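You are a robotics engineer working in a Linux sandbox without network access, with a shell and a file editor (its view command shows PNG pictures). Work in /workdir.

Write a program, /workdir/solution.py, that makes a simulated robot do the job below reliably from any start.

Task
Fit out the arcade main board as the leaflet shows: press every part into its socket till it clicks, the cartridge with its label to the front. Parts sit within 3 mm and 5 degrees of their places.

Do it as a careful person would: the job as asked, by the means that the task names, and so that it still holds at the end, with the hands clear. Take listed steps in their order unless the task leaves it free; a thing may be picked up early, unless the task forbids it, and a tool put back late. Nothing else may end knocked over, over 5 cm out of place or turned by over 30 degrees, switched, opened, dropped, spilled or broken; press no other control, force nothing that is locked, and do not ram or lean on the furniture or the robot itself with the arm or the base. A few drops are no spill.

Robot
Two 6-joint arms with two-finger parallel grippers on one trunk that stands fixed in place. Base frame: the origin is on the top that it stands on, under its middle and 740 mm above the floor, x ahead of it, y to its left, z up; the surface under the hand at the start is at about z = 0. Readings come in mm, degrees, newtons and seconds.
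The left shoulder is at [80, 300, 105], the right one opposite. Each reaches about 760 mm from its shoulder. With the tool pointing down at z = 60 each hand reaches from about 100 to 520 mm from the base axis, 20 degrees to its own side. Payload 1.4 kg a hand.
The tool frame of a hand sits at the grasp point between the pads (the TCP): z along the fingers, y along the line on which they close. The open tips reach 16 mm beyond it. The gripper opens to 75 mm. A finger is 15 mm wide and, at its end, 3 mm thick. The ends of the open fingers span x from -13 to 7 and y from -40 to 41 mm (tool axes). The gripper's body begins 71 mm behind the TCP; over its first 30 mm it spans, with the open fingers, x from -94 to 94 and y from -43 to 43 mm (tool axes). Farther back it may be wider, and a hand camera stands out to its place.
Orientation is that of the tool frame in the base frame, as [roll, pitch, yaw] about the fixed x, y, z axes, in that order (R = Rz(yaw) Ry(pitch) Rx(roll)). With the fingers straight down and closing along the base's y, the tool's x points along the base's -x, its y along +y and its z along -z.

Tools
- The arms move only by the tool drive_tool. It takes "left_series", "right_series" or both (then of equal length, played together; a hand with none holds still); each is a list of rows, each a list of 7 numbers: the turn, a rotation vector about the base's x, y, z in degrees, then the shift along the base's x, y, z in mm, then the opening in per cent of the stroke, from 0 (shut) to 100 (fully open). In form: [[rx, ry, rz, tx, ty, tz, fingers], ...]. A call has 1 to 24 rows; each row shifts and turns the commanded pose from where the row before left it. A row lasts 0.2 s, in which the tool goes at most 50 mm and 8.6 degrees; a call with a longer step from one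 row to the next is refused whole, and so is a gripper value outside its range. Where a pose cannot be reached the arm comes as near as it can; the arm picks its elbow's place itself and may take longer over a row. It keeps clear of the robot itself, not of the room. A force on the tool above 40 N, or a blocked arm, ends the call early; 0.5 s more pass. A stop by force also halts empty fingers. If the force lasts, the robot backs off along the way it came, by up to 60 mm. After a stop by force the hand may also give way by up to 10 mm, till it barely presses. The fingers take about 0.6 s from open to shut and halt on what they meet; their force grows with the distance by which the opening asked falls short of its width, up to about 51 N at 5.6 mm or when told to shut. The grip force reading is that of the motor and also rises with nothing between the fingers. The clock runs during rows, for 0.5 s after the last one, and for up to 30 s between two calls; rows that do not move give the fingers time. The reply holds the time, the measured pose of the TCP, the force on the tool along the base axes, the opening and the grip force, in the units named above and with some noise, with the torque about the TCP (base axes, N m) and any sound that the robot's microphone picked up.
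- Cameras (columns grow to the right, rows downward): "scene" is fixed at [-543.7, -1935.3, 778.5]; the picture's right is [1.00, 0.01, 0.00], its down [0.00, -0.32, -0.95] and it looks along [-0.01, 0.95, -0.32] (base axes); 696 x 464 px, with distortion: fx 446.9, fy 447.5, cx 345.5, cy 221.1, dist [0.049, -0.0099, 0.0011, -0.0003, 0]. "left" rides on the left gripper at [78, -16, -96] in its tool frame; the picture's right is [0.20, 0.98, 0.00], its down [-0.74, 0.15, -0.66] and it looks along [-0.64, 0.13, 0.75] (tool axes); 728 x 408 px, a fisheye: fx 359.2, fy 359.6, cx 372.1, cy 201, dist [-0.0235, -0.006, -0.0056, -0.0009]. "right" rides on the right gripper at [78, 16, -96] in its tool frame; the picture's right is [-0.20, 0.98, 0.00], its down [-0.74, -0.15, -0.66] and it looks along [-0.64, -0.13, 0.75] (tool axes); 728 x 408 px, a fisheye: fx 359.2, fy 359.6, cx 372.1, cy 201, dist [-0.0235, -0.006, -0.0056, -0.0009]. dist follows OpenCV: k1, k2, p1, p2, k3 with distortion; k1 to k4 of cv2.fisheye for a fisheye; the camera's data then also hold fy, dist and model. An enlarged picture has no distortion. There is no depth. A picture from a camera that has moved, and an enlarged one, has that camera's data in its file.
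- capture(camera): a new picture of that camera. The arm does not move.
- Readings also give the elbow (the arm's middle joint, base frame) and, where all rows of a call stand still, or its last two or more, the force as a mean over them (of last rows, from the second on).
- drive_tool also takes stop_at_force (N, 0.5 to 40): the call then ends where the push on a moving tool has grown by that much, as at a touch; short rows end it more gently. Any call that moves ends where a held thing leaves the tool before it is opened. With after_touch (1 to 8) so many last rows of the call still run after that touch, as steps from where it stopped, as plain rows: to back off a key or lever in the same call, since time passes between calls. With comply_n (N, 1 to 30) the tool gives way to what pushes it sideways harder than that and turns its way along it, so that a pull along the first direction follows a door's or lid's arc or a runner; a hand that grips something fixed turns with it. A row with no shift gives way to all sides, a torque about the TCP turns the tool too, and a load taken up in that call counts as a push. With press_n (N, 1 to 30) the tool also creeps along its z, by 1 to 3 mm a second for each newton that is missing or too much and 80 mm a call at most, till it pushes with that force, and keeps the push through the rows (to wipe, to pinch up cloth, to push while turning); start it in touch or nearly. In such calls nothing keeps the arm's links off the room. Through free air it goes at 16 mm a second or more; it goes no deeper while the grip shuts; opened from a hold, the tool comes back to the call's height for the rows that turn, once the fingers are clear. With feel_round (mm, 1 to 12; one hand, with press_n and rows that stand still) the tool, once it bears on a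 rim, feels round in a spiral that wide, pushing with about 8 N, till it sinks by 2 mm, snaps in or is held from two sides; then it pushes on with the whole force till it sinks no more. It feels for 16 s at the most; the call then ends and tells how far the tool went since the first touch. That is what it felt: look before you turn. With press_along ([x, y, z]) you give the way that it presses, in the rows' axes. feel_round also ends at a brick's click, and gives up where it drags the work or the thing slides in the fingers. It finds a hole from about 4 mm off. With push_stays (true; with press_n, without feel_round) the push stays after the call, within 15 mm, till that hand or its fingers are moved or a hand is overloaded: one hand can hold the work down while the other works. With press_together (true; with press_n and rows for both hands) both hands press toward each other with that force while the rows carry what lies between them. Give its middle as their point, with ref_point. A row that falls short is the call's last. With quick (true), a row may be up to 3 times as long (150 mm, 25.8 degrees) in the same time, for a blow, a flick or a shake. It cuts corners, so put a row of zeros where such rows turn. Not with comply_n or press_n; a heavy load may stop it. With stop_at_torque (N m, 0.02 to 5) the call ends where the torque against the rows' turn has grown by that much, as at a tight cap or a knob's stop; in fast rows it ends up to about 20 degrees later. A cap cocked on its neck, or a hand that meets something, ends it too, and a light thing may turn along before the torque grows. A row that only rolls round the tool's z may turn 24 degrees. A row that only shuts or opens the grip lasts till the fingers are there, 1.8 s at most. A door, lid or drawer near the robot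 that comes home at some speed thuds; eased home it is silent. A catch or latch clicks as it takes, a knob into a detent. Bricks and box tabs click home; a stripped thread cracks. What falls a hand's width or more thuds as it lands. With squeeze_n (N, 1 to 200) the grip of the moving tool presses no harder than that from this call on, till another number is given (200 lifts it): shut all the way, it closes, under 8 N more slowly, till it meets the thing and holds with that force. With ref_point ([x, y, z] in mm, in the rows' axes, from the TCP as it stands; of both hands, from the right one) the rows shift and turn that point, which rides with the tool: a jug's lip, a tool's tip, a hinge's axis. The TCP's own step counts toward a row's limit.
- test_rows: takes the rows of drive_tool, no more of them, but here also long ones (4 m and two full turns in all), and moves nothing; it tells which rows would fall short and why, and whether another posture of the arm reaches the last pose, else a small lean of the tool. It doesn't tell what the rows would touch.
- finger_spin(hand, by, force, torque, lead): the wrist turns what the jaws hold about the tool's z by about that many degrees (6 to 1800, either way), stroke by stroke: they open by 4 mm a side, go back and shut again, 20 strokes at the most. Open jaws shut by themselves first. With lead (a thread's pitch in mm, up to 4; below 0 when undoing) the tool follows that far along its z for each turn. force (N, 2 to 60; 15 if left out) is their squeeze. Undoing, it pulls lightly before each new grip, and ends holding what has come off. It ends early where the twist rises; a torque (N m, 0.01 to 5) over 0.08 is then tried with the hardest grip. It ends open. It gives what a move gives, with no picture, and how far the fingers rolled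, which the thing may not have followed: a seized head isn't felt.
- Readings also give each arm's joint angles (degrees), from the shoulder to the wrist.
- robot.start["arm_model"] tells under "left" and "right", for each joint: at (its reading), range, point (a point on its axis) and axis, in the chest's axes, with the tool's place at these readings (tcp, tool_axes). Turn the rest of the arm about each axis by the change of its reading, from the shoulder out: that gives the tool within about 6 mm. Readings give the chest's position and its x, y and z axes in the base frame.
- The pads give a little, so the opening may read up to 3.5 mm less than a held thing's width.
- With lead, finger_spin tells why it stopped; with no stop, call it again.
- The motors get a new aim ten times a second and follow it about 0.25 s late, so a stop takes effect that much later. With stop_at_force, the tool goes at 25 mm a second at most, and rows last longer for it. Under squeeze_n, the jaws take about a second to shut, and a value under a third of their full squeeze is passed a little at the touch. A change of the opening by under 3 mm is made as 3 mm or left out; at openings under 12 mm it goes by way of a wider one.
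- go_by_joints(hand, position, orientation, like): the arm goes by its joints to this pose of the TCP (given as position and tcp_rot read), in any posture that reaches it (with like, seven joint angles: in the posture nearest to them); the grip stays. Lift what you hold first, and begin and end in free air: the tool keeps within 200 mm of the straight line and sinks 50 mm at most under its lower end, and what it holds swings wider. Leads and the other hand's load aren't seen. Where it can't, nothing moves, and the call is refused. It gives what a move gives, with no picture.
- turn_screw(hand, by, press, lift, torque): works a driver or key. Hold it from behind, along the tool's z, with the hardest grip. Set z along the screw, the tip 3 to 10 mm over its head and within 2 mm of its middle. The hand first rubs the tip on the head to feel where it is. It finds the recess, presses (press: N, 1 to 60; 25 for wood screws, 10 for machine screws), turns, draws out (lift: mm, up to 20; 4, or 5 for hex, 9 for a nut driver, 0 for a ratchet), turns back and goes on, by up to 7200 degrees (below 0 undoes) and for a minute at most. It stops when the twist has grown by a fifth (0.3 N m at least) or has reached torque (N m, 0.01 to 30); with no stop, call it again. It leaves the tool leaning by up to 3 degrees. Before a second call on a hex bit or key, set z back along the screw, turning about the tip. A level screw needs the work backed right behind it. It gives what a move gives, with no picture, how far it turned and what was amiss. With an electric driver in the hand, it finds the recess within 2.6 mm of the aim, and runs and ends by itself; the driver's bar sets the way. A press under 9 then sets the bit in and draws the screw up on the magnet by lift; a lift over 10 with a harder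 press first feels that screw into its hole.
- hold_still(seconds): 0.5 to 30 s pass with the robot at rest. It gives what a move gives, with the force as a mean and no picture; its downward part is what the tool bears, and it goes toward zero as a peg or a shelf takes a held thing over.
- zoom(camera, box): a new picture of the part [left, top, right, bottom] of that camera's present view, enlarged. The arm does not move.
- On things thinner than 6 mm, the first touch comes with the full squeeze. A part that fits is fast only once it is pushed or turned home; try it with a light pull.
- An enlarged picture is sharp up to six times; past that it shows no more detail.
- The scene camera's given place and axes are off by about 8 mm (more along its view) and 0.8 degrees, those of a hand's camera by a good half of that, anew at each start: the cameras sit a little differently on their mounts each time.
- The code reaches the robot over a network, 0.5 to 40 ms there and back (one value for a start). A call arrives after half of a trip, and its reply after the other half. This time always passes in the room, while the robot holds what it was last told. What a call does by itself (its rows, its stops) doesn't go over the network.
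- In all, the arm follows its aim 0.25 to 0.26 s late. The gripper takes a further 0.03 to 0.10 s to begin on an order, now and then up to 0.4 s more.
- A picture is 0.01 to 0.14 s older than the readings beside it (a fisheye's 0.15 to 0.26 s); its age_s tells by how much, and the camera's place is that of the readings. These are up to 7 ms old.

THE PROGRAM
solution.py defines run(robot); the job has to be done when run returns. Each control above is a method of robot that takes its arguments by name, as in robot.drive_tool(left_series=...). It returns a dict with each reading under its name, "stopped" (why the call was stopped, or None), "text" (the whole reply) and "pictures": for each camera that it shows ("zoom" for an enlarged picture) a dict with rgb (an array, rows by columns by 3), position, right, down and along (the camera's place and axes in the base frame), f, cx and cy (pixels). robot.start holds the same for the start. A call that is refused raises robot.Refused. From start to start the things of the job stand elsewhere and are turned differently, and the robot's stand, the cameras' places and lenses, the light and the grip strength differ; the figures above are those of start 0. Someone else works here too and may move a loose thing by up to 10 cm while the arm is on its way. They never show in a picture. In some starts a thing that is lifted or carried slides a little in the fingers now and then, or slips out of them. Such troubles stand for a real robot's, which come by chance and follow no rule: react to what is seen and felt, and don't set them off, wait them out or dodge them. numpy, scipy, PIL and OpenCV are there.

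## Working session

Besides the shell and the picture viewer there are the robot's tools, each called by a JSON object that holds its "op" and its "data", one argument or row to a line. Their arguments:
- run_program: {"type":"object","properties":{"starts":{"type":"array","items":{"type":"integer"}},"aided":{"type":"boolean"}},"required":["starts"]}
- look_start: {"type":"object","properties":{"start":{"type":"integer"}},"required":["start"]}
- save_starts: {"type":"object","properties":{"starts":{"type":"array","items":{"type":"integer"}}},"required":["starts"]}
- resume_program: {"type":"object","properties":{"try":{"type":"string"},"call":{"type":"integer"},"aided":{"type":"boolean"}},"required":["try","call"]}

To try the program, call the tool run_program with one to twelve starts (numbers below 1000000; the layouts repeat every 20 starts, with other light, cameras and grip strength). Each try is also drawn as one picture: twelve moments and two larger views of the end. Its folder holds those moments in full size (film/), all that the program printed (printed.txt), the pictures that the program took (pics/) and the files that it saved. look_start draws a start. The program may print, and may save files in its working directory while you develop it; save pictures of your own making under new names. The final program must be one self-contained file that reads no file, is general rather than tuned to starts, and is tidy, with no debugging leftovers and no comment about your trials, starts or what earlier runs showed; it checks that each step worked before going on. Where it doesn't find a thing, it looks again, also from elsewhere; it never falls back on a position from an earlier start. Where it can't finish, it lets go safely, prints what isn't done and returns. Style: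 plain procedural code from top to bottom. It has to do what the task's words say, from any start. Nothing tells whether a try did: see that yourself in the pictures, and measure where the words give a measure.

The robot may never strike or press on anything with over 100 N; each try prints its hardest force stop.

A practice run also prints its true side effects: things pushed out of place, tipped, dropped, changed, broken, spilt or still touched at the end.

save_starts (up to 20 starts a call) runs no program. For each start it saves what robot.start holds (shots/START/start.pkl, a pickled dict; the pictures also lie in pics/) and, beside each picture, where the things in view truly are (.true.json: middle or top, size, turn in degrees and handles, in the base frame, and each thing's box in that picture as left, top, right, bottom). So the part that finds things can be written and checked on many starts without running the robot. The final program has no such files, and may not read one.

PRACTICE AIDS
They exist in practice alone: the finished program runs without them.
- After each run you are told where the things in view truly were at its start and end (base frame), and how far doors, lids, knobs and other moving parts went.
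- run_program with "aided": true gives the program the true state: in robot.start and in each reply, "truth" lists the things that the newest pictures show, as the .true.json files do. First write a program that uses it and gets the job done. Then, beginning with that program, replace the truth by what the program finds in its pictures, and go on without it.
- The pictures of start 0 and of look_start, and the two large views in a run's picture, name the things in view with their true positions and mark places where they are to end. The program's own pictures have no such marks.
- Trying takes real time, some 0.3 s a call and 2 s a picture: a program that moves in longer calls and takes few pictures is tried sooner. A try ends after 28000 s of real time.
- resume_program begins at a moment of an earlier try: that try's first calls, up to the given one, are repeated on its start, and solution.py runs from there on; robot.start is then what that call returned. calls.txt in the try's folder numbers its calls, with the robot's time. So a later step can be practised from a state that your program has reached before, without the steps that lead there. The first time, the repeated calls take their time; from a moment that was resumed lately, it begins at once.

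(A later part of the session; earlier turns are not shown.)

```bash
cd /workdir; ls; ls src dev runs; cat src/p0_head.py src/p1_geom.py
```

```text
dev
pics
runs
shots
solution.py
src
start0
v
dev:
b1.py
b2.pkl
b2.py
b3.pkl
b3.py
b4.py
b5.py
base0.py
dl.py
e2.py
e3.py
e4.py
explore1.py
k1.py
kin.py
kin0.py
l6.pkl
mont.py
reach.py
sec.py
t.py
vias.npy
vis.py

runs:
002_start1
003_start0
004_start0
005_start0
006_start12

src:
dev_tail.py
p0_head.py
p1_geom.py
p2_board.py
t_drag.py
"""Fit out the arcade main board: every part pressed into its socket, in the leaflet's order.

Lengths are in mm, angles in degrees, forces in N.  A pose is a 4 x 4 matrix in the base frame.
The yellow vias of the board tell where a hand's camera truly is; from them the program learns
the errors of both arms, and it aims each part by a picture that shows part and board together.
"""
import itertools

import cv2
import numpy as np
from scipy.optimize import least_squares
from scipy.spatial import cKDTree
from scipy.spatial.transform import Rotation

# ---------------------------------------------------------------------------------------------
# The robot

SIDE = {"left": 1, "right": -1}
JOINT_LOW = np.array([-140.0, -85.0, -86.0, -176.0, -86.0, -117.0])
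JOINT_HIGH = np.array([140.0, 115.0, 83.0, -3.0, 86.0, 117.0])
STROKE = 75.0
TIP = 16.0
# Errors of an arm: joint zeros (6), sag of joints 2 to 5 per N m (4), lean and shift of its
# foot (2 + 3), turn and shift of its camera (3 + 3).
ERROR_MEAN = np.r_[np.zeros(6), 0.02, 0.1, 0.8, 0.7, np.zeros(11)]
ERROR_SPREAD = np.r_[[2.0] * 6, 0.05, 0.08, 0.3, 0.3, 0.8, 0.8, [1.0] * 3, [0.3] * 3, [3.0] * 3]

# ---------------------------------------------------------------------------------------------
# The board: origin in the middle of its blue face, x to the right, y to the back

PCB_TOP = 15.6
VIAS = np.array([
    (-107.75, 51.54), (-102.90, -24.80), (-92.05, 43.49), (-84.48, 36.69), (-82.03, -0.63),
    (-81.73, -54.67), (-72.44, -43.36), (-57.50, -69.86), (-57.19, 48.65), (-57.17, 52.07),
    (-54.16, -5.63), (-53.52, 23.65), (-53.47, -42.82), (-42.73, -33.21), (-42.32, 12.62),
    (-36.30, 38.20), (-20.73, 64.06), (-17.31, -43.21), (-14.88, -37.37), (-8.84, 30.86),
    (-5.31, -73.65), (-1.86, -55.06), (-0.44, -34.79), (7.70, -41.78), (8.38, 25.58),
    (10.72, 49.11), (12.38, 44.48), (17.26, 39.56), (21.22, -10.64), (22.82, -23.66),
    (29.55, -21.66), (38.97, -4.93), (40.26, 44.34), (51.54, 22.90), (53.23, -40.48),
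    (55.54, 45.34), (57.94, 61.29), (58.07, -49.07), (58.68, 13.61), (61.67, 58.86),
    (62.53, -35.01), (62.94, 52.45), (62.96, -3.43), (69.66, -23.35), (75.93, -62.61),
    (75.95, -65.25), (80.48, -7.37), (83.52, -11.64), (84.24, -23.94), (100.47, -45.62),
    (100.74, -39.60), (101.05, -59.78), (106.07, -8.02), (107.65, 37.88), (108.30, 72.44),
    (116.21, 13.34), (119.15, -11.22)])

# What the program knows at present; run() fills it.
state = {}


# ---------------------------------------------------------------------------------------------
# Poses

def turn(axis, angle):
    """The pose turned by an angle about axis 0, 1 or 2."""
    c, s = np.cos(np.radians(angle)), np.sin(np.radians(angle))
    i, j = (axis + 1) % 3, (axis + 2) % 3
    pose = np.eye(4)
    pose[i, i], pose[i, j], pose[j, i], pose[j, j] = c, -s, s, c
    return pose


def shift(x, y, z):
    pose = np.eye(4)
    pose[:3, 3] = x, y, z
    return pose


def nudge(step):
    """The pose of a rotation vector and a shift, given as six numbers."""
    pose = shift(*step[3:6])
    pose[:3, :3] = cv2.Rodrigues(np.radians(np.asarray(step[:3], float)))[0]
    return pose


def inverse(pose):
    back = np.eye(4)
    back[:3, :3] = pose[:3, :3].T
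    back[:3, 3] = -pose[:3, :3].T @ pose[:3, 3]
    return back


def place(pose, points):
    return np.asarray(points, float) @ pose[:3, :3].T + pose[:3, 3]


def difference(target, pose):
    """Rotation vector and shift, in the common axes, that lead from a pose to a target."""
    spin = Rotation.from_matrix(target[:3, :3] @ pose[:3, :3].T).as_rotvec(degrees=True)
    return np.r_[spin, target[:3, 3] - pose[:3, 3]]


def moved(pose, step):
    """The pose after a step as difference() gives it."""
    result = pose.copy()
    result[:3, :3] = nudge(step)[:3, :3] @ pose[:3, :3]
    result[:3, 3] += step[3:]
    return result


def heading(pose):
    return np.degrees(np.arctan2(pose[1, 0], pose[0, 0]))


def wrap(angle):
    return (angle + 180.0) % 360.0 - 180.0


def level(x, y, z, yaw):
    return shift(x, y, z) @ turn(2, yaw)


DOWN = turn(1, 180.0)


# ---------------------------------------------------------------------------------------------
# The arms: ideal chain, and the errors between what the motors read and what is true

def chain(hand, q):
    """The tool's pose at these joint angles, and the frames of the joints."""
    frames = [shift(60, 300 * SIDE[hand], 0) @ turn(2, q[0])]
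    for link, axis, angle in (((20, 0, 105), 1, q[1]), ((0, 0, 264), 1, q[2]),
                              ((245, 0, 60), 1, q[3]), ((0, 0, -73.9), 0, q[4]),
                              ((0, 0, 0), 2, q[5])):
        joint = turn(axis, angle)
        joint[:3, 3] = link
        frames.append(frames[-1] @ joint)
    return frames[-1] @ shift(-44, 0, -166.4) @ DOWN, frames


def joints(hand, pose):
    """Joint angles for a tool pose, and about how many degrees they keep from their ends."""
    wrist = pose[:3, 3] - 44 * pose[:3, 0] - 166.4 * pose[:3, 2] - (60, 300 * SIDE[hand], 105)
    swing = np.arctan2(wrist[1], wrist[0])
    axes = turn(2, -np.degrees(swing))[:3, :3] @ pose[:3, :3]
    pitch = np.arctan2(axes[2, 2], axes[0, 2])
    out = np.hypot(wrist[0], wrist[1]) - 20 - 73.9 * np.cos(pitch)
    up = wrist[2] - 73.9 * np.sin(pitch)
    span = np.hypot(out, up)
    upper = np.arctan2(up, out) + np.arccos(np.clip((6071 + span ** 2) / (528 * span), -1, 1))
    fore = np.arctan2(up - 264 * np.sin(upper), out - 264 * np.cos(upper)) - np.arctan2(60, 245)
    ahead = np.array([np.sin(pitch), 0, -np.cos(pitch)])
    roll = np.arctan2(ahead @ axes[:, 1], ahead @ axes[:, 0])
    q = np.degrees([swing, np.pi / 2 - upper, upper - fore - np.pi / 2, fore - pitch - np.pi / 2,
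                    np.arcsin(np.clip(axes[1, 2], -1, 1)), roll])
    return q, min((q - JOINT_LOW).min(), (JOINT_HIGH - q).min(), (510 - span) / 2)


def posture(hand, reading):
    """Joint angles, ideal pose and the torques of the arm's weight at joints 2 to 5."""
    q = joints(hand, reading)[0]
    ideal, frames = chain(hand, q)
    at = [frame[:3, 3] for frame in frames]
    masses = [(1, 1.0, (at[1] + at[2]) / 2), (2, 1.0, (at[2] + at[3]) / 2), (2, 0.5, at[3]),
              (4, 0.5, at[4]), (4, 0.7, at[4] + 85 * ideal[:3, 2])]
    load = np.zeros(4)
    for j, axis in ((1, 1), (2, 1), (3, 1), (4, 0)):
        lever = sum(mass * (point - at[j]) for link, mass, point in masses if link >= j)
        load[j - 1] = 0.00981 * (lever[0] * frames[j][1, axis] - lever[1] * frames[j][0, axis])
    return q, ideal, load


def arm_error(hand, stance, errors):
    """The motion that takes a pose as read to the true one, in a posture."""
    q, ideal, load = stance
    bent = q + errors[:6]
    bent[1:5] += errors[6:10] * load
    foot = shift(60, 300 * SIDE[hand], 0)
    lean = foot @ nudge(np.r_[errors[10:12], 0, errors[12:15]]) @ inverse(foot)
    return lean @ chain(hand, bent)[0] @ inverse(ideal)


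def reading(hand):
    reply = state["reply"]
    pose = shift(*reply[hand + "_position"])
    pose[:3, :3] = Rotation.from_euler("xyz", reply[hand + "_tcp_rot"], degrees=True).as_matrix()
    return pose


def truly(hand, read):
    return arm_error(hand, posture(hand, read), state["errors"][hand]) @ read


def tool(hand):
    """Where the tool truly is."""
    return truly(hand, reading(hand))


def reading_for(hand, pose):
    """What the motors must read for the tool to be truly at this pose."""
    read = pose
    for _ in range(3):
        read = inverse(arm_error(hand, posture(hand, read), state["errors"][hand])) @ pose
    return read


def reach(hand, pose):
    """Degrees to spare at a true pose; below zero it is out of reach."""
    q, spare = joints(hand, pose)
    if spare < -12 or spare > 25:
        return spare
    return joints(hand, reading_for(hand, pose))[1]


# ---------------------------------------------------------------------------------------------
# Moving

def drive(hand, steps, **options):
    """Runs steps as difference() gives them; tells whether they ran to their end."""
    opening = float(np.clip(100 * state["opening"][hand] / STROKE, 0, 100))
    rows = [[float(value) for value in step] + [opening] for step in steps]
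    for first in range(0, len(rows), 24):
        reply = state["robot"].drive_tool(**{hand + "_series": rows[first:first + 24]}, **options)
        state["reply"] = reply
        if reply["stopped"] or "out of reach" in reply["text"]:
            return False
    return True


def divide(step, length=30.0, angle=7.5):
    count = int(max(np.linalg.norm(step[3:]) / length, np.linalg.norm(step[:3]) / angle)) + 1
    return [np.asarray(step) / count] * count


def steps_through(poses, length=30.0):
    return [step for before, after in zip(poses, poses[1:])
            for step in divide(difference(after, before), length)]


def sweep(hand, start, end):
    """Poses between two readings, evenly spaced in the joints."""
    first, last = joints(hand, start)[0], joints(hand, end)[0]
    count = int(max(np.abs(last - first).max() / 7, np.linalg.norm((end - start)[:3, 3]) / 27)) + 1
    return [start] + [chain(hand, first + (last - first) * i / count)[0]
                      for i in range(1, count)] + [end]


def lead_in(hand, end):
    """A reading just above another, from which every joint comes in from one known side.

    Friction and play then leave the arm the same way each time it comes to rest.
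    """
    q = joints(hand, end)[0]
    rise = joints(hand, shift(0, 0, 5) @ end)[0] - q
    rise[1:4] = np.sign(rise[1:4]) * np.maximum(np.abs(rise[1:4]), 0.55)
    rise[[0, 4, 5]] += 0.6, 0.6, 1.0
    return moved(end, difference(chain(hand, q + rise)[0], chain(hand, q)[0]))


def settle(hand, pose, by_way_of=()):
    """Brings the tool to rest at a true pose near by, or at the end of a list of readings."""
    end = reading_for(hand, pose)
    lead = lead_in(hand, end)
    steps = steps_through([reading(hand), *by_way_of, lead])
    return drive(hand, steps + [np.zeros(6)] + [difference(end, lead) / 2] * 2 + [np.zeros(6)])


def glide(hand, pose, length=20.0, **options):
    """Moves the tool along a straight line to a true pose."""
    return drive(hand, steps_through([reading(hand), reading_for(hand, pose)], length), **options)


def set_opening(hand, width, **options):
    state["opening"][hand] = width
    return drive(hand, [np.zeros(6)] * 2, **options)


def grip_width(hand):
    return state["reply"][hand + "_grip_width"]
```

```bash
cd /workdir; cat src/p2_board.py src/t_drag.py src/dev_tail.py
```

```text
# ---------------------------------------------------------------------------------------------
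# Pictures

def with_pose(hand, picture):
    """Adds to a picture the camera's pose as read and as it truly is."""
    u, _, v = np.linalg.svd(np.array([picture["right"], picture["down"], picture["along"]]).T)
    read = shift(*picture["position"])
    read[:3, :3] = u @ v
    picture = dict(picture, hand=hand, read=read, stance=posture(hand, reading(hand)))
    picture["camera"] = camera_pose(picture, state["errors"][hand])
    return picture


def camera_pose(picture, errors):
    return arm_error(picture["hand"], picture["stance"], errors) @ picture["read"] @ nudge(errors[15:])


def lens_mount(hand):
    """The camera's true pose in the tool's frame."""
    return state["mount"][hand] @ nudge(state["errors"][hand][15:])


def through_fisheye(lens, rays):
    angle = np.arctan2(np.hypot(rays[..., 0], rays[..., 1]), rays[..., 2])
    bent = angle * (1 + sum(k * angle ** (2 * i + 2) for i, k in enumerate(lens["dist"])))
    scale = bent / np.maximum(np.hypot(rays[..., 0], rays[..., 1]), 1e-9)
    return rays[..., :2] * scale[..., None] * (lens["f"], lens["fy"]) + (lens["cx"], lens["cy"])


def pixels(picture, points):
    """Where points, given in the camera's frame, show in a picture."""
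    if picture.get("model") == "fisheye":
        return through_fisheye(picture, points)
    depth = np.maximum(points[..., 2:], 1e-3)
    return points[..., :2] / depth * picture["f"] + (picture["cx"], picture["cy"])


def on_plane(picture, spots, height, camera=None):
    """The points at a height that show at these spots of an enlarged picture."""
    camera = picture["camera"] if camera is None else camera
    rays = np.c_[(spots - (picture["cx"], picture["cy"])) / picture["f"], np.ones(len(spots))]
    rays = rays @ camera[:3, :3].T
    return camera[:3, 3] + rays * ((height - camera[2, 3]) / np.minimum(rays[:, 2], -1e-3))[:, None]


def sample(image, spots):
    return cv2.remap(image, spots[..., 0].astype(np.float32), spots[..., 1].astype(np.float32),
                     cv2.INTER_LINEAR, borderMode=cv2.BORDER_REPLICATE)


def wide_picture(hand):
    return with_pose(hand, state["robot"].capture(camera=hand)["pictures"][hand])


def zoom(hand, right, down, half):
    """An enlarged picture round a direction; all three are tangents of angles off the axis."""
    lens = state["robot"].start["pictures"][hand]
    height, width = lens["rgb"].shape[:2]
    down = max(down, -0.52)
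    ends = through_fisheye(lens, np.array([[right - half, down, 1], [right + half, down, 1]]))
    row = float(np.clip(ends[:, 1].mean(), 10, height - 11))
    left = float(np.clip(ends[0, 0], 0, width - 61))
    box = [left, row - 10, float(np.clip(ends[1, 0], left + 60, width - 1)), row + 10]
    reply = state["robot"].zoom(camera=hand, box=[int(round(value)) for value in box])
    return with_pose(hand, reply["pictures"]["zoom"])


def zoom_on(hand, points, least=0.17, most=0.8):
    """An enlarged picture that shows these points."""
    seen = place(inverse(tool(hand) @ lens_mount(hand)), points)
    tangents = np.clip(seen[:, :2] / np.maximum(seen[:, 2:], 10), -1.3, 1.3)
    low, high = tangents.min(0), tangents.max(0)
    low[1] = min(low[1], -1.04 - high[1]) if low[1] + high[1] < -1.04 and False else low[1]
    half = max((high - low).max() / 2, -0.52 - low[1])
    return zoom(hand, *(low + high) / 2, np.clip(half, least, most))


# ---------------------------------------------------------------------------------------------
# Finding the board by its vias

def find_vias(picture):
    """Middles of the small yellow dots on blue, in pixels."""
    rgb = picture["rgb"].astype(np.float32)
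    size = len(rgb)
    middle = on_plane(picture, np.array([[size / 2, size / 2]]), PCB_TOP)[0]
    radius = np.clip(0.75 * picture["f"] / place(inverse(picture["camera"]), middle)[2], 1.2, 12)
    light = cv2.GaussianBlur(rgb.mean(2), (0, 0), 8) + 15
    yellow = cv2.GaussianBlur(0.7 * rgb[..., 0] + 0.3 * rgb[..., 1] - rgb[..., 2], (0, 0), 0.5 * radius)
    half = int(2.2 * radius) + 2
    ground = cv2.morphologyEx(yellow, cv2.MORPH_OPEN,
                              cv2.getStructuringElement(cv2.MORPH_ELLIPSE, (2 * half + 1,) * 2))
    dots = (yellow - ground) / light
    peaks = (dots == cv2.dilate(dots, np.ones((half + 1 | 1,) * 2))) & (dots > 0.3)
    peaks &= (ground < -0.2 * light) & (yellow > 0.15 * ground)
    half += 1
    rows, columns = np.mgrid[-half:half + 1, -half:half + 1]
    found = []
    for v, u in zip(*np.nonzero(peaks)):
        if min(u, v) < half or max(u, v) >= size - half:
            continue
        patch = dots[v - half:v + half + 1, u - half:u + half + 1] / dots[v, u]
        labels = cv2.connectedComponents((patch > 0.4).astype(np.uint8))[1]
        dot = labels == labels[half, half]
        if dot[1:-1, 1:-1].sum() == dot.sum():
            weight = np.clip(patch - 0.4, 0, 0.3) * dot
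            found.append((u + (weight * columns).sum() / weight.sum(),
                          v + (weight * rows).sum() / weight.sum()))
    return np.array(found).reshape(-1, 2)


def guess_board_poses(points):
    """Level poses of the board that bring many vias near these points, the best first."""
    seen, known = points[:, 0] + 1j * points[:, 1], VIAS[:, 0] + 1j * VIAS[:, 1]
    a, b = np.nonzero(~np.eye(len(known), dtype=bool))
    pairs = [(i, j) for i, j in itertools.combinations(range(len(seen)), 2)
             if 20 < abs(seen[i] - seen[j]) < 70]
    tree, guesses = cKDTree(VIAS), []
    for i, j in pairs[::len(pairs) // 25 + 1]:
        factor = (known[b] - known[a]) / (seen[j] - seen[i])
        fits = np.abs(np.abs(factor) - 1) < 0.14
        mapped = known[a][fits, None] + factor[fits, None] * (seen - seen[i])
        miss, nearest = tree.query(np.dstack([mapped.real, mapped.imag]))
        allowed = 0.8 + 0.04 * np.abs(seen - (seen[i] + seen[j]) / 2)
        score = np.clip(1 - (miss / allowed) ** 2, 0, 1).sum(1)
        for k in np.argsort(-score)[:1]:
            guesses.append((score[k], miss[k] < allowed, nearest[k], -np.angle(factor[fits][k], deg=True)))
    for _, hit, nearest, yaw in sorted(guesses, key=lambda guess: -guess[0])[:4]:
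        pose = turn(2, yaw)
        pose[:2, 3] = (points[hit] - place(pose, np.c_[VIAS[nearest[hit]], np.zeros(hit.sum())]))[:, :2].mean(0)
        yield shift(0, 0, PCB_TOP) @ pose, hit, nearest


def fit_board(picture, spots, pose, hit, nearest, trust):
    """Fits the board's pose to matched vias and takes in further ones; gives pose and count."""
    view, tree = inverse(picture["camera"]), cKDTree(VIAS)
    for allowed in (3.0, 1.5, 0.8, 0.4, 0.4):
        if hit.sum() < 4:
            return pose, 0
        vias = np.c_[VIAS[nearest[hit]], np.zeros(hit.sum())]

        def misfit(step):
            trial = pose @ nudge(step)
            off = pixels(picture, place(view @ trial, vias)) - spots[hit]
            return np.r_[off.ravel(), trust * trial[2, :2] * 57.3, trust * 0.2 * (trial[2, 3] - PCB_TOP)]

        pose = pose @ nudge(least_squares(misfit, np.zeros(6), loss="soft_l1", f_scale=allowed / 2).x)
        miss, nearest = tree.query(on_plane(picture, spots, 0, inverse(pose) @ picture["camera"])[:, :2])
        hit = miss < allowed
    return pose, len(set(nearest[hit]))


def see_board(picture):
    """The board's pose as this picture shows it, or None; counts the vias in picture["vias"]."""
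    spots = find_vias(picture)
    picture["vias"] = 0
    if len(spots) < 4:
        return None
    points = on_plane(picture, spots, PCB_TOP)
    trust = 0.5 if state["calibrated"][picture["hand"]] else 0.02
    if state["board"] is not None:
        miss, nearest = cKDTree(VIAS).query(place(inverse(state["board"]), points)[:, :2])
        pose, count = fit_board(picture, spots, state["board"], miss < 3.5, nearest, trust)
        if count >= max(5, 0.4 * len(spots)) or count >= 9:
            picture["vias"] = count
            return pose
    for guess in guess_board_poses(points):
        pose, count = fit_board(picture, spots, *guess, trust)
        if count >= max(7, 0.3 * len(spots)):
            picture["vias"] = count
            return pose
    return None


def levelled(pose, height):
    return level(pose[0, 3], pose[1, 3], height, heading(pose))


def blue_patch(picture):
    """Middle of the largest blue patch on the bench, or None."""
    grid = np.stack(np.meshgrid(np.arange(60, 560, 3.0), np.arange(-400, 400, 3.0), [PCB_TOP]), -1)[:, :, 0]
    spots = pixels(picture, place(inverse(picture["camera"]), grid))
    height, width = picture["rgb"].shape[:2]
    rgb = sample(picture["rgb"], spots).astype(float)
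    blue = (rgb[..., 2] > 1.5 * rgb[..., 0] + 10) & (rgb[..., 2] > 1.15 * rgb[..., 1])
    blue &= (spots > 0).all(2) & (spots < (width, height)).all(2)
    blue = cv2.morphologyEx(blue.astype(np.uint8), cv2.MORPH_CLOSE, np.ones((5, 5)))
    count, labels, stats, _ = cv2.connectedComponentsWithStats(blue)
    if count < 2 or stats[1:, 4].max() < 900:
        return None
    return grid[labels == 1 + stats[1:, 4].argmax()].mean(0)


# ---------------------------------------------------------------------------------------------
# Learning the errors of the arms

def note_view(picture, board):
    """Keeps a sight of the board for fit_arms()."""
    state["views"].append(dict(hand=picture["hand"], stance=picture["stance"], read=picture["read"],
                               board=inverse(picture["camera"]) @ board, spell=state["spell"]))


def fit_arms():
    """Finds the errors that make the board lie level and still in all views."""
    views, hands, size = state["views"], list(SIDE), len(ERROR_MEAN)
    remembered = {}

    def boards(hand, errors):
        key = hand, errors.tobytes()
        if key not in remembered:
            remembered[key] = {i: camera_pose(view, errors) @ view["board"]
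                               for i, view in enumerate(views) if view["hand"] == hand}
        return remembered[key]

    def misfit(both):
        errors = dict(zip(hands, both.reshape(2, size)))
        seen = {**boards("left", errors["left"]), **boards("right", errors["right"])}
        terms = [(errors[hand] - ERROR_MEAN) / ERROR_SPREAD for hand in hands]
        for i, view in enumerate(views):
            terms.append(np.r_[seen[i][2, :2] * 57.3 / 0.07, (seen[i][2, 3] - PCB_TOP) / 0.3])
            if i and views[i - 1]["spell"] == view["spell"]:
                drift = np.r_[(seen[i] - seen[i - 1])[:2, 3] / 0.5,
                              wrap(heading(seen[i]) - heading(seen[i - 1])) / 0.15]
                terms.append(drift / (1 + (drift @ drift) / state["doubt"] ** 2) ** 0.4)
        for hand, tips in state["tips"].items():
            sight = place(inverse(state["mount"][hand] @ nudge(errors[hand][15:])), FINGERTIPS)
            terms.append((sight[:, :2] / sight[:, 2:] - tips).ravel() / 0.002)
        return np.concatenate(terms)

    both = np.r_[state["errors"]["left"], state["errors"]["right"]]
    for state["doubt"] in (40.0, 6.0):
        both = least_squares(misfit, both, x_scale=np.tile(ERROR_SPREAD, 2), max_nfev=6).x
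    state["errors"] = dict(zip(hands, both.reshape(2, size)))
    state["board"] = levelled(camera_pose(views[-1], state["errors"][views[-1]["hand"]]) @ views[-1]["board"], PCB_TOP)
    return misfit(both)


FINGERTIPS = np.array([[5.0, -38.7, 15.6], [5.0, 38.7, 15.6]])


def find_fingertips(hand, pictures):
    """Directions of the open fingertips, which alone stay dark while the background changes."""
    picture = pictures[0]
    brightest = cv2.GaussianBlur(np.max([each["rgb"].max(2) for each in pictures], 0).astype(np.float32), (0, 0), 1)
    tips = []
    for u, v in pixels(picture, place(inverse(lens_mount(hand)), FINGERTIPS)).astype(int):
        half = int(0.11 * picture["f"])
        patch = brightest[v - half:v + half, u - half:u + half]
        dark, bright = np.percentile(patch[-half // 2:], 5), np.percentile(patch[:half], 40)
        _, labels, stats, _ = cv2.connectedComponentsWithStats((patch < 0.6 * dark + 0.4 * bright).astype(np.uint8))
        touching = [k for k in set(labels[-1]) if k]
        if not touching or bright < dark + 25:
            return None
        rows, columns = np.nonzero(labels == max(touching, key=lambda k: stats[k, 4]))
        end = rows < rows.min() + 0.005 * picture["f"]
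        if rows.min() == 0:
            return None
        tips.append((u - half + columns[end].mean(), v - half + rows.min() - 0.5))
    return (np.array(tips) - (picture["cx"], picture["cy"])) / picture["f"]


def fly(hand, pose):
    end = reading_for(hand, pose)
    return settle(hand, pose, sweep(hand, reading(hand), lead_in(hand, end))[1:-1])


def facing(hand, x, y, z, roll=0.0, lean=0.0, side=0.0):
    """Tool pose whose heading is counted from the line out of the arm's foot."""
    out = np.degrees(np.arctan2(y - 300 * SIDE[hand], x - 60))
    return shift(x, y, z) @ turn(2, out) @ turn(1, -lean) @ turn(0, side) @ turn(2, roll) @ DOWN


def view_pose(hand, target, height, roll, side=0.0, ahead=15.0):
    """A reachable pose from which the camera looks at a point from a tool height."""
    for lean in (0, 5, 10, 15, 20, 25, 30):
        pose = facing(hand, *target[:2], height, roll, lean, side)
        for _ in range(3):
            camera = pose @ lens_mount(hand)
            ray = camera[:3, :3] @ (0, -0.3, 1)
            hit = camera[:3, 3] + ray * (target[2] - camera[2, 3]) / ray[2]
            pose = facing(hand, *(pose[:2, 3] + target[:2] - hit[:2]), height, roll, lean, side)
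        if reach(hand, pose) > 4:
            return pose


def calibrate(hand, target):
    pictures = []
    s = SIDE[hand]
    for height, roll, side, dx, dy in ((130, 0, 0, 0, 0), (125, 70, 8, -30, 30), (95, 30, -10, 40, 40), (95, -30, 0, -50, 0), (120, -80, 8, 0, -30), (90, -60, -8, 20, 40), (100, 0, 8, -20, -40)):
        aim = target + (dx, dy * s, 0)
        pose = view_pose(hand, aim, height, roll * s, side)
        if pose is None: print('no view'); continue
        ok = fly(hand, pose)
        picture = zoom(hand, 0, -0.25, 0.55)
        board = see_board(picture)
        pictures.append(picture)
        if board is not None:
            note_view(picture, board)
            if len(pictures) == 1: fit_arms()
            target = state["board"][:3, 3]
        print(hand, ok, picture['vias'], None if board is None else (board[:3, 3].round(1), round(heading(board), 1)), difference(pose, tool(hand)).round(1))
    r = fit_arms(); print('rms', r[42:].std().round(2), 'err', state['errors'][hand].round(2))
    tips = find_fingertips(hand, pictures)
    if tips is not None:
        m = lens_mount(hand); rays = np.c_[tips, [1, 1]] @ m[:3, :3].T
        print('tips', [(m[:3, 3] + r * (15.6 - m[2, 3]) / r[2]).round(1) for r in rays])
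        state['tips'][hand] = tips
        r = fit_arms(); print('rms', r[42:].std().round(2), 'err', state['errors'][hand].round(2))
    else: print('no tips')
    state['calibrated'][hand] = True
    print('board', state['board'][:3, 3].round(1), heading(state['board']))


def main(robot):
    state.update(robot=robot, reply=robot.start, opening=dict(left=STROKE, right=STROKE), board=None, views=[], spell=0, tips={},
                 errors={hand: ERROR_MEAN.copy() for hand in SIDE}, calibrated=dict(left=False, right=False), mount={})
    for hand in SIDE:
        state["mount"][hand] = inverse(reading(hand)) @ with_pose(hand, robot.start["pictures"][hand])["read"]
    middle = []
    for hand in SIDE:
        fly(hand, facing(hand, 250, 220 * SIDE[hand], 155, 0, 3))
        middle.append(blue_patch(wide_picture(hand)))
        fly(hand, facing(hand, 260, 370 * SIDE[hand], 150, 0, 3))
    print(middle)
    target = np.mean([m for m in middle if m is not None], 0)
    for hand in SIDE:
        calibrate(hand, target)
        target = state['board'][:3, 3]
        for x, y, roll in ((260, 280, 0), (340, 280, 0), (420, 280, 0), (330, 300, -70)):
            pose = facing(hand, x, y * SIDE[hand] + 0.5 * target[1], 135, roll * SIDE[hand], 0)
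            if reach(hand, pose) < 2: pose = facing(hand, x, y * SIDE[hand] + 0.5 * target[1], 135, roll * SIDE[hand], 10)
            fly(hand, pose); keep(zoom(hand, 0, -0.35, 0.6), 'tray')
        fly(hand, facing(hand, 260, 370 * SIDE[hand], 150, 0, 3))
    hand = 'left' if target[1] > 0 else 'right'
    if DRAG:
        goal = level(250, 0, PCB_TOP, -90); board = state['board']; spin = wrap(-90 - heading(board))
        best = max((min(reach(hand, shift(0, 0, 40) @ board @ g), reach(hand, goal @ g)) - 1000 * (abs(joints(hand, board @ g)[0][5] + spin - joints(hand, goal @ g)[0][5]) > 100), k, g) for k in range(4) for g in [shift(-10, -3, TIP + 1) @ turn(2, 90 * k) @ DOWN])
        print(best[:2], spin); g = best[2]
        fly(hand, shift(0, 0, 90) @ board @ g) if reach(hand, shift(0, 0, 90) @ board @ g) > 2 else None
        set_opening(hand, 58)
        for z in (20, 8, 8):
            settle(hand, shift(0, 0, z) @ board @ g)
            p = zoom(hand, 0, -0.25, 0.55); board = see_board(p); print(p['vias'], difference(board @ g, tool(hand)).round(2))
        glide(hand, board @ g, 4)
        p = zoom(hand, 0, -0.25, 0.55); board = see_board(p); print(p['vias'], difference(board @ g, tool(hand)).round(2))
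        set_opening(hand, 0, squeeze_n=30); print(state['reply']['text'])
        n = 12
        for i in range(1, n + 1):
            b = level(*(board[:3, 3] + (goal - board)[:3, 3] * i / n), heading(board) + spin * i / n)
            ok = glide(hand, b @ g, 10); r = state['reply']
            print(ok, r[hand + '_contact_force'], r[hand + '_ft_torque'], grip_width(hand), difference(b @ g, tool(hand)).round(1))
        set_opening(hand, 58)
        glide(hand, shift(0, 0, 70) @ tool(hand))
        state['board'] = None
        p = zoom(hand, 0, -0.25, 0.55); board = see_board(p); print(board[:3, 3], heading(board))
        fly(hand, facing(hand, 220, 100 * SIDE[hand], 120, -110 * SIDE[hand], 0)); wide_picture(hand)
DRAG = True


import pickle, traceback
KEPT = []
def keep(picture, tag, **more):
    KEPT.append(dict({k: v for k, v in picture.items() if k != 'rgb'}, tag=tag, n=COUNT[0], **more))
COUNT = [0]
class Recorder:
    def __init__(s, robot): s.robot = robot; s.start = robot.start; s.log = []; s.Refused = robot.Refused
    def __getattr__(s, name):
        def call(**kw):
            r = getattr(s.robot, name)(**kw)
            slim = dict(r); slim['pictures'] = {c: {k: v for k, v in p.items() if k != 'rgb'} for c, p in r.get('pictures', {}).items()}
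            COUNT[0] += len(slim['pictures'])
            s.log.append((name, kw, slim)); return r
        return call
def run(robot):
    np.set_printoptions(suppress=True, linewidth=200)
    rec = Recorder(robot)
    try: main(rec)
    finally:
        start = dict(robot.start); start['pictures'] = {c: {k: v for k, v in p.items() if k != 'rgb'} for c, p in start['pictures'].items()}
        pickle.dump(dict(start=start, log=rec.log, kept=KEPT, state={k: v for k, v in state.items() if k not in ('robot', 'reply')}), open('log.pkl', 'wb'))
```

{"op": "run_program", "data": {
  "starts": [14,6]
}}

```text
start 14: the program ran to its end; ended at 135 s after 79 calls; force stops 0; side effects: none; picture: runs/007_start14/film.png
truly, at the start (base frame, mm): arcade main board middle [352.0, -16.0, 16.0], turned -78.0 degrees; volume knob middle [420.0, -343.0, 14.0], turned -90.0 degrees; large heat sink middle [325.0, 193.0, 17.0], turned -90.0 degrees; memory card middle [436.0, 271.0, 21.0], turned -90.0 degrees; memory card middle [380.0, 271.0, 21.0], turned -90.0 degrees; sound card middle [320.0, 277.0, 23.0], turned -90.0 degrees; blue relay middle [310.0, -247.0, 20.0], turned -90.0 degrees; blue relay middle [310.0, -295.0, 20.0], turned -90.0 degrees; blue relay middle [310.0, -343.0, 20.0], turned -90.0 degrees; red fuse middle [386.0, -354.0, 16.0], turned 103.0 degrees; orange fuse middle [358.0, -247.0, 16.0], turned -90.0 degrees; terminal plug middle [398.0, -245.0, 17.0], turned -17.0 degrees; terminal plug middle [404.0, -313.0, 17.0], turned 1.0 degrees; wireless dongle middle [358.0, -343.0, 23.0], turned -90.0 degrees; game cartridge middle [415.0, 190.0, 36.0], turned -90.0 degrees; component tray middle [370.0, -295.0, 7.0], turned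 -90.0 degrees
truly, at the end (base frame, mm): arcade main board middle [264.0, -17.0, 16.0], turned -83.0 degrees; volume knob middle [420.0, -343.0, 14.0], turned -90.0 degrees; large heat sink middle [325.0, 193.0, 17.0], turned -90.0 degrees; memory card middle [436.0, 271.0, 21.0], turned -90.0 degrees; memory card middle [380.0, 271.0, 21.0], turned -90.0 degrees; sound card middle [320.0, 277.0, 23.0], turned -90.0 degrees; blue relay middle [310.0, -247.0, 20.0], turned -90.0 degrees; blue relay middle [310.0, -295.0, 20.0], turned -90.0 degrees; blue relay middle [310.0, -343.0, 20.0], turned -90.0 degrees; red fuse middle [386.0, -354.0, 16.0], turned 103.0 degrees; orange fuse middle [358.0, -247.0, 16.0], turned -90.0 degrees; terminal plug middle [398.0, -245.0, 17.0], turned -17.0 degrees; terminal plug middle [404.0, -313.0, 17.0], turned 1.0 degrees; wireless dongle middle [358.0, -343.0, 23.0], turned -90.0 degrees; game cartridge middle [415.0, 190.0, 36.0], turned -90.0 degrees; yellow t-shirt middle [349.0, 467.0, 32.0], its own corners (two of the hem, then the upper outer ends) [[345.0, 546.0, 1.0], [353.0, 474.0, 1.0], [251.0, 418.0, 1.0], [426.0, 522.0, 1.0]], the middle of its top edge [327.0, 383.0, 5.0], 20% lying open
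0.  -0.2 -0.7  0.1]
rms 0.77 err [ 0.37 -0.61  0.38 -0.67  2.33 -1.91  0.04  0.1   1.04  0.91 -0.44 -0.57 -0.05 -1.92 -0.56 -0.15 -0.02  0.09 -1.73 -3.2   3.42]
tips [array([  5.4, -38.7,  15.6]), array([ 5.6, 39.8, 15.6])]
rms 0.85 err [ 0.41 -0.84  0.51 -0.74  2.37 -2.11  0.04  0.12  1.08  0.95 -0.48 -0.59 -0.05 -1.96 -0.46 -0.14  0.06 -0.   -2.28 -2.88  3.91]
board [347.6  -9.1  15.6] -76.99811463345257
(np.float64(9.073235891617443), 2) -13.001885366547413
26 [ -0.54   0.42  -0.24   1.59  -0.9  -22.6 ]
25 [ 0.16 -0.08 -0.01 -0.15  0.46 -7.5 ]
25 [-0.07 -0.19  0.08 -0.32 -0.03 -6.11]
23 [-0.11 -0.19  0.1   0.19  0.33 -1.67]
clock: 114.6
left_position: [270.8, 375.8, 149.8]
left_tcp_rot: [178.0, 5.1, -158.6]
left_contact_force: [0.1, 0.2, 0.5]
left_mean force: [0.53, 0.27, 0.29]
left_ft_torque: [0.02, 0.01, -0.01]
left_grip_width: 75.0
left_grip_force: 0.1
left_joint angles: [-18.6, -5.3, 0.0, 103.4, 76.9, 92.2, 2.8]
left_elbow: [56.0, 299.0, 368.0]
right_position: [351.7, -4.4, 36.9]
right_tcp_rot: [-179.5, -1.5, -75.5]
right_contact_force: [-2.0, -1.4, -0.2]
right_mean force: [-1.62, -1.45, 0.12]
right_ft_torque: [0.2, -0.18, 0.0]
right_grip_width: 45.5
right_grip_force: 29.8
right_joint angles: [50.9, 40.4, 0.0, 70.2, 69.9, 91.5, -53.6]
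right_elbow: [180.8, -152.0, 306.0]
right joints allow a turn about the tool's z of: [180.0, -60.0]
chest position: [0.0, -0.1, 105.0]
chest axes: [[1.0, 0.0, 0.0], [0.0, 1.0, 0.0], [0.0, 0.0, 1.0]]
True [3.2, 2.0, 2.9] [-0.01, 0.46, 0.09] 45.5 [-0.1 -0.  -1.  -5.6  0.2 -0.8]
True [5.5, -0.3, 0.6] [-0.07, 0.57, 0.37] 45.5 [ -0.4   2.1  -1.7 -11.4   1.1  -1. ]
True [8.6, -0.1, -0.2] [-0.05, 0.17, 0.61] 46.0 [  0.5   3.4  -1.2 -16.9   2.4  -1.5]
True [8.4, -3.7, -0.3] [0.02, -0.04, 0.61] 46.0 [  0.5   4.4  -0.1 -18.9   2.3  -1.6]
False [2.4, 2.4, 2.0] [0.24, 0.03, 0.4] 3.0 [-2.   1.3  1.7  3.  -8.6 -0.3]
True [0.7, -1.6, -0.4] [0.15, -0.06, 0.22] 3.0 [-1.6  0.8 -0.  -4.1 -6.  -0.4]
True [5.8, 4.7, 1.0] [-0.07, 0.06, 0.4] 2.8 [ -1.6   1.4  -1.1 -10.9  -5.6  -0.5]
True [10.8, 4.7, 2.0] [0.21, 0.11, 0.44] 3.2 [ -1.2   3.4  -0.7 -17.3  -4.9  -0.4]
True [9.9, -2.7, -0.7] [0.07, -0.05, 0.44] 3.5 [ -1.5   4.2  -0.5 -18.8  -3.5   0.1]
True [14.0, 1.9, 4.1] [-0.1, -0.23, 0.46] 3.5 [ -0.8   3.4  -0.5 -14.6  -2.5  -0.1]
True [14.4, 0.5, 0.4] [-0.01, -0.08, 0.46] 3.5 [-0.9  1.9 -0.7 -8.2 -1.  -0.2]
True [15.3, 0.5, 0.3] [0.3, -0.1, 0.48] 3.7 [-0.7  1.2 -0.3 -4.7 -0.4 -0.1]
[255.89557827 -12.88829683  19.53976925] -82.10191769022619

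start 6: the program crashed; ended at 106 s after 56 calls; force stops 0; side effects: none; picture: runs/007_start6/film.png
truly, at the start (base frame, mm): arcade main board middle [376.0, -30.0, 16.0], turned 83.0 degrees; volume knob middle [420.0, -343.0, 14.0], turned -90.0 degrees; large heat sink middle [324.0, 197.0, 17.0], turned -88.0 degrees; memory card middle [433.0, 278.0, 21.0], turned -88.0 degrees; memory card middle [377.0, 277.0, 21.0], turned -88.0 degrees; sound card middle [317.0, 281.0, 23.0], turned -88.0 degrees; blue relay middle [310.0, -247.0, 20.0], turned -90.0 degrees; blue relay middle [310.0, -295.0, 20.0], turned -90.0 degrees; blue relay middle [310.0, -343.0, 20.0], turned -90.0 degrees; red fuse middle [370.0, -300.0, 16.0], turned -54.0 degrees; orange fuse middle [337.0, -286.0, 16.0], turned -80.0 degrees; terminal plug middle [374.0, -244.0, 17.0], turned -169.0 degrees; terminal plug middle [420.0, -295.0, 17.0], turned -90.0 degrees; wireless dongle middle [358.0, -343.0, 23.0], turned -90.0 degrees; game cartridge middle [414.0, 197.0, 36.0], turned -88.0 degrees; component tray middle [370.0, -295.0, 7.0], turned -90.0 degrees
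truly, at the end (base frame, mm): arcade main board middle [376.0, -30.0, 16.0], turned 83.0 degrees; volume knob middle [420.0, -343.0, 14.0], turned -90.0 degrees; large heat sink middle [324.0, 197.0, 17.0], turned -88.0 degrees; memory card middle [433.0, 278.0, 21.0], turned -88.0 degrees; memory card middle [377.0, 277.0, 21.0], turned -88.0 degrees; sound card middle [317.0, 281.0, 23.0], turned -88.0 degrees; blue relay middle [310.0, -247.0, 20.0], turned -90.0 degrees; blue relay middle [310.0, -295.0, 20.0], turned -90.0 degrees; blue relay middle [310.0, -343.0, 20.0], turned -90.0 degrees; red fuse middle [370.0, -300.0, 16.0], turned -54.0 degrees; orange fuse middle [337.0, -286.0, 16.0], turned -80.0 degrees; terminal plug middle [374.0, -244.0, 17.0], turned -169.0 degrees; terminal plug middle [420.0, -295.0, 17.0], turned -90.0 degrees; wireless dongle middle [358.0, -343.0, 23.0], turned -90.0 degrees; game cartridge middle [414.0, 197.0, 36.0], turned -88.0 degrees; component tray middle [370.0, -295.0, 7.0], turned -90.0 degrees

left True 36 (array([382.3, -28.6,  15.6]), np.float64(80.8)) [ 0.1 -0.2  0.  -0.7  0.4  0.8]
left True 39 (array([380.8, -27.6,  15.1]), np.float64(80.6)) [-0.2  0.  -0.1  1.  -0.3  1.6]
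left True 27 (array([381.5, -29.8,  15.8]), np.float64(80.7)) [-0.3  0.1  0.2  1.7  0.5 -1.1]
rms 0.7 err [ 0.    0.12  0.21 -1.16  2.15  2.2   0.03  0.08  0.3   0.72  0.22 -0.82  0.   -0.    0.16 -0.21  0.15  0.03  1.18 -0.84  2.21]
tips [array([  5.5, -39.5,  15.6]), array([ 5.6, 39.5, 15.6])]
rms 0.98 err [ 0.    0.16  0.09 -1.06  2.16  2.27  0.03  0.08  0.35  0.8   0.19 -0.84 -0.   -0.    0.01 -0.19  0.11  0.07  1.27 -0.66  2.96]
board [378.9 -26.9  15.6] 83.23927270433305
right True 45 (array([373.9, -30.8,  13.9]), np.float64(79.1)) [-0.5 -1.  -2.5  3.9  6.1 -1.7]
right True 35 (array([369.6, -31.2,  16.4]), np.float64(81.7)) [ 0.3 -0.5  0.1 -1.3  0.1  1. ]
right True 23 (array([368.4, -31.2,  16. ]), np.float64(81.8)) [-0.4  0.2 -0.2 -0.   0.  -2.3]
right True 33 (array([370.1, -37.3,  18.1]), np.float64(81.7)) [ 0.1 -0.3  0.2 -0.2  0.4  2.1]
right True 43 (array([372.5, -37.7,  16.9]), np.float64(81.7)) [-0.4 -0.3 -0.3 -0.5 -1.1 -0.5]
right True 44 (array([372. , -36.7,  18.1]), np.float64(81.7)) [-0.1  0.1 -0.1  0.7  0.  -1.1]
right True 36 (array([367.6, -35. ,  17.5]), np.float64(81.6)) [ 0.6 -0.4  0.1 -0.2  0.9  1.5]
rms 0.99 err [-0.68  0.5  -0.3   0.84  1.69  3.72  0.01  0.1   0.7   0.91 -0.19 -0.47  0.04 -0.29  0.03  0.01 -0.07 -0.16 -0.37  2.81  2.64]
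tips [array([  5.3, -39.5,  15.6]), array([ 5.4, 39.9, 15.6])]
rms 1.1 err [-0.67  0.19 -0.25  0.93  1.71  3.57  0.02  0.11  0.74  1.   -0.17 -0.52  0.04 -0.3  -0.05  0.01  0.01 -0.25 -0.67  2.73  3.81]
board [372.3 -31.   15.6] 82.24958799610349
(np.float64(-7.56576836713208), 1) -172.2495879961035
Traceback (most recent call last):
  File "solution.py", line 646, in run
    try: main(rec)
         ~~~~^^^^^
  File "solution.py", line 612, in main
    p = zoom(hand, 0, -0.25, 0.55); board = see_board(p); print(p['vias'], difference(board @ g, tool(hand)).round(2))
                                                                                      ~~~~~~^~~
ValueError: matmul: Input operand 0 does not have enough dimensions (has 0, gufunc core with signature (n?,k),(k,m?)->(n?,m?) requires 1)
```

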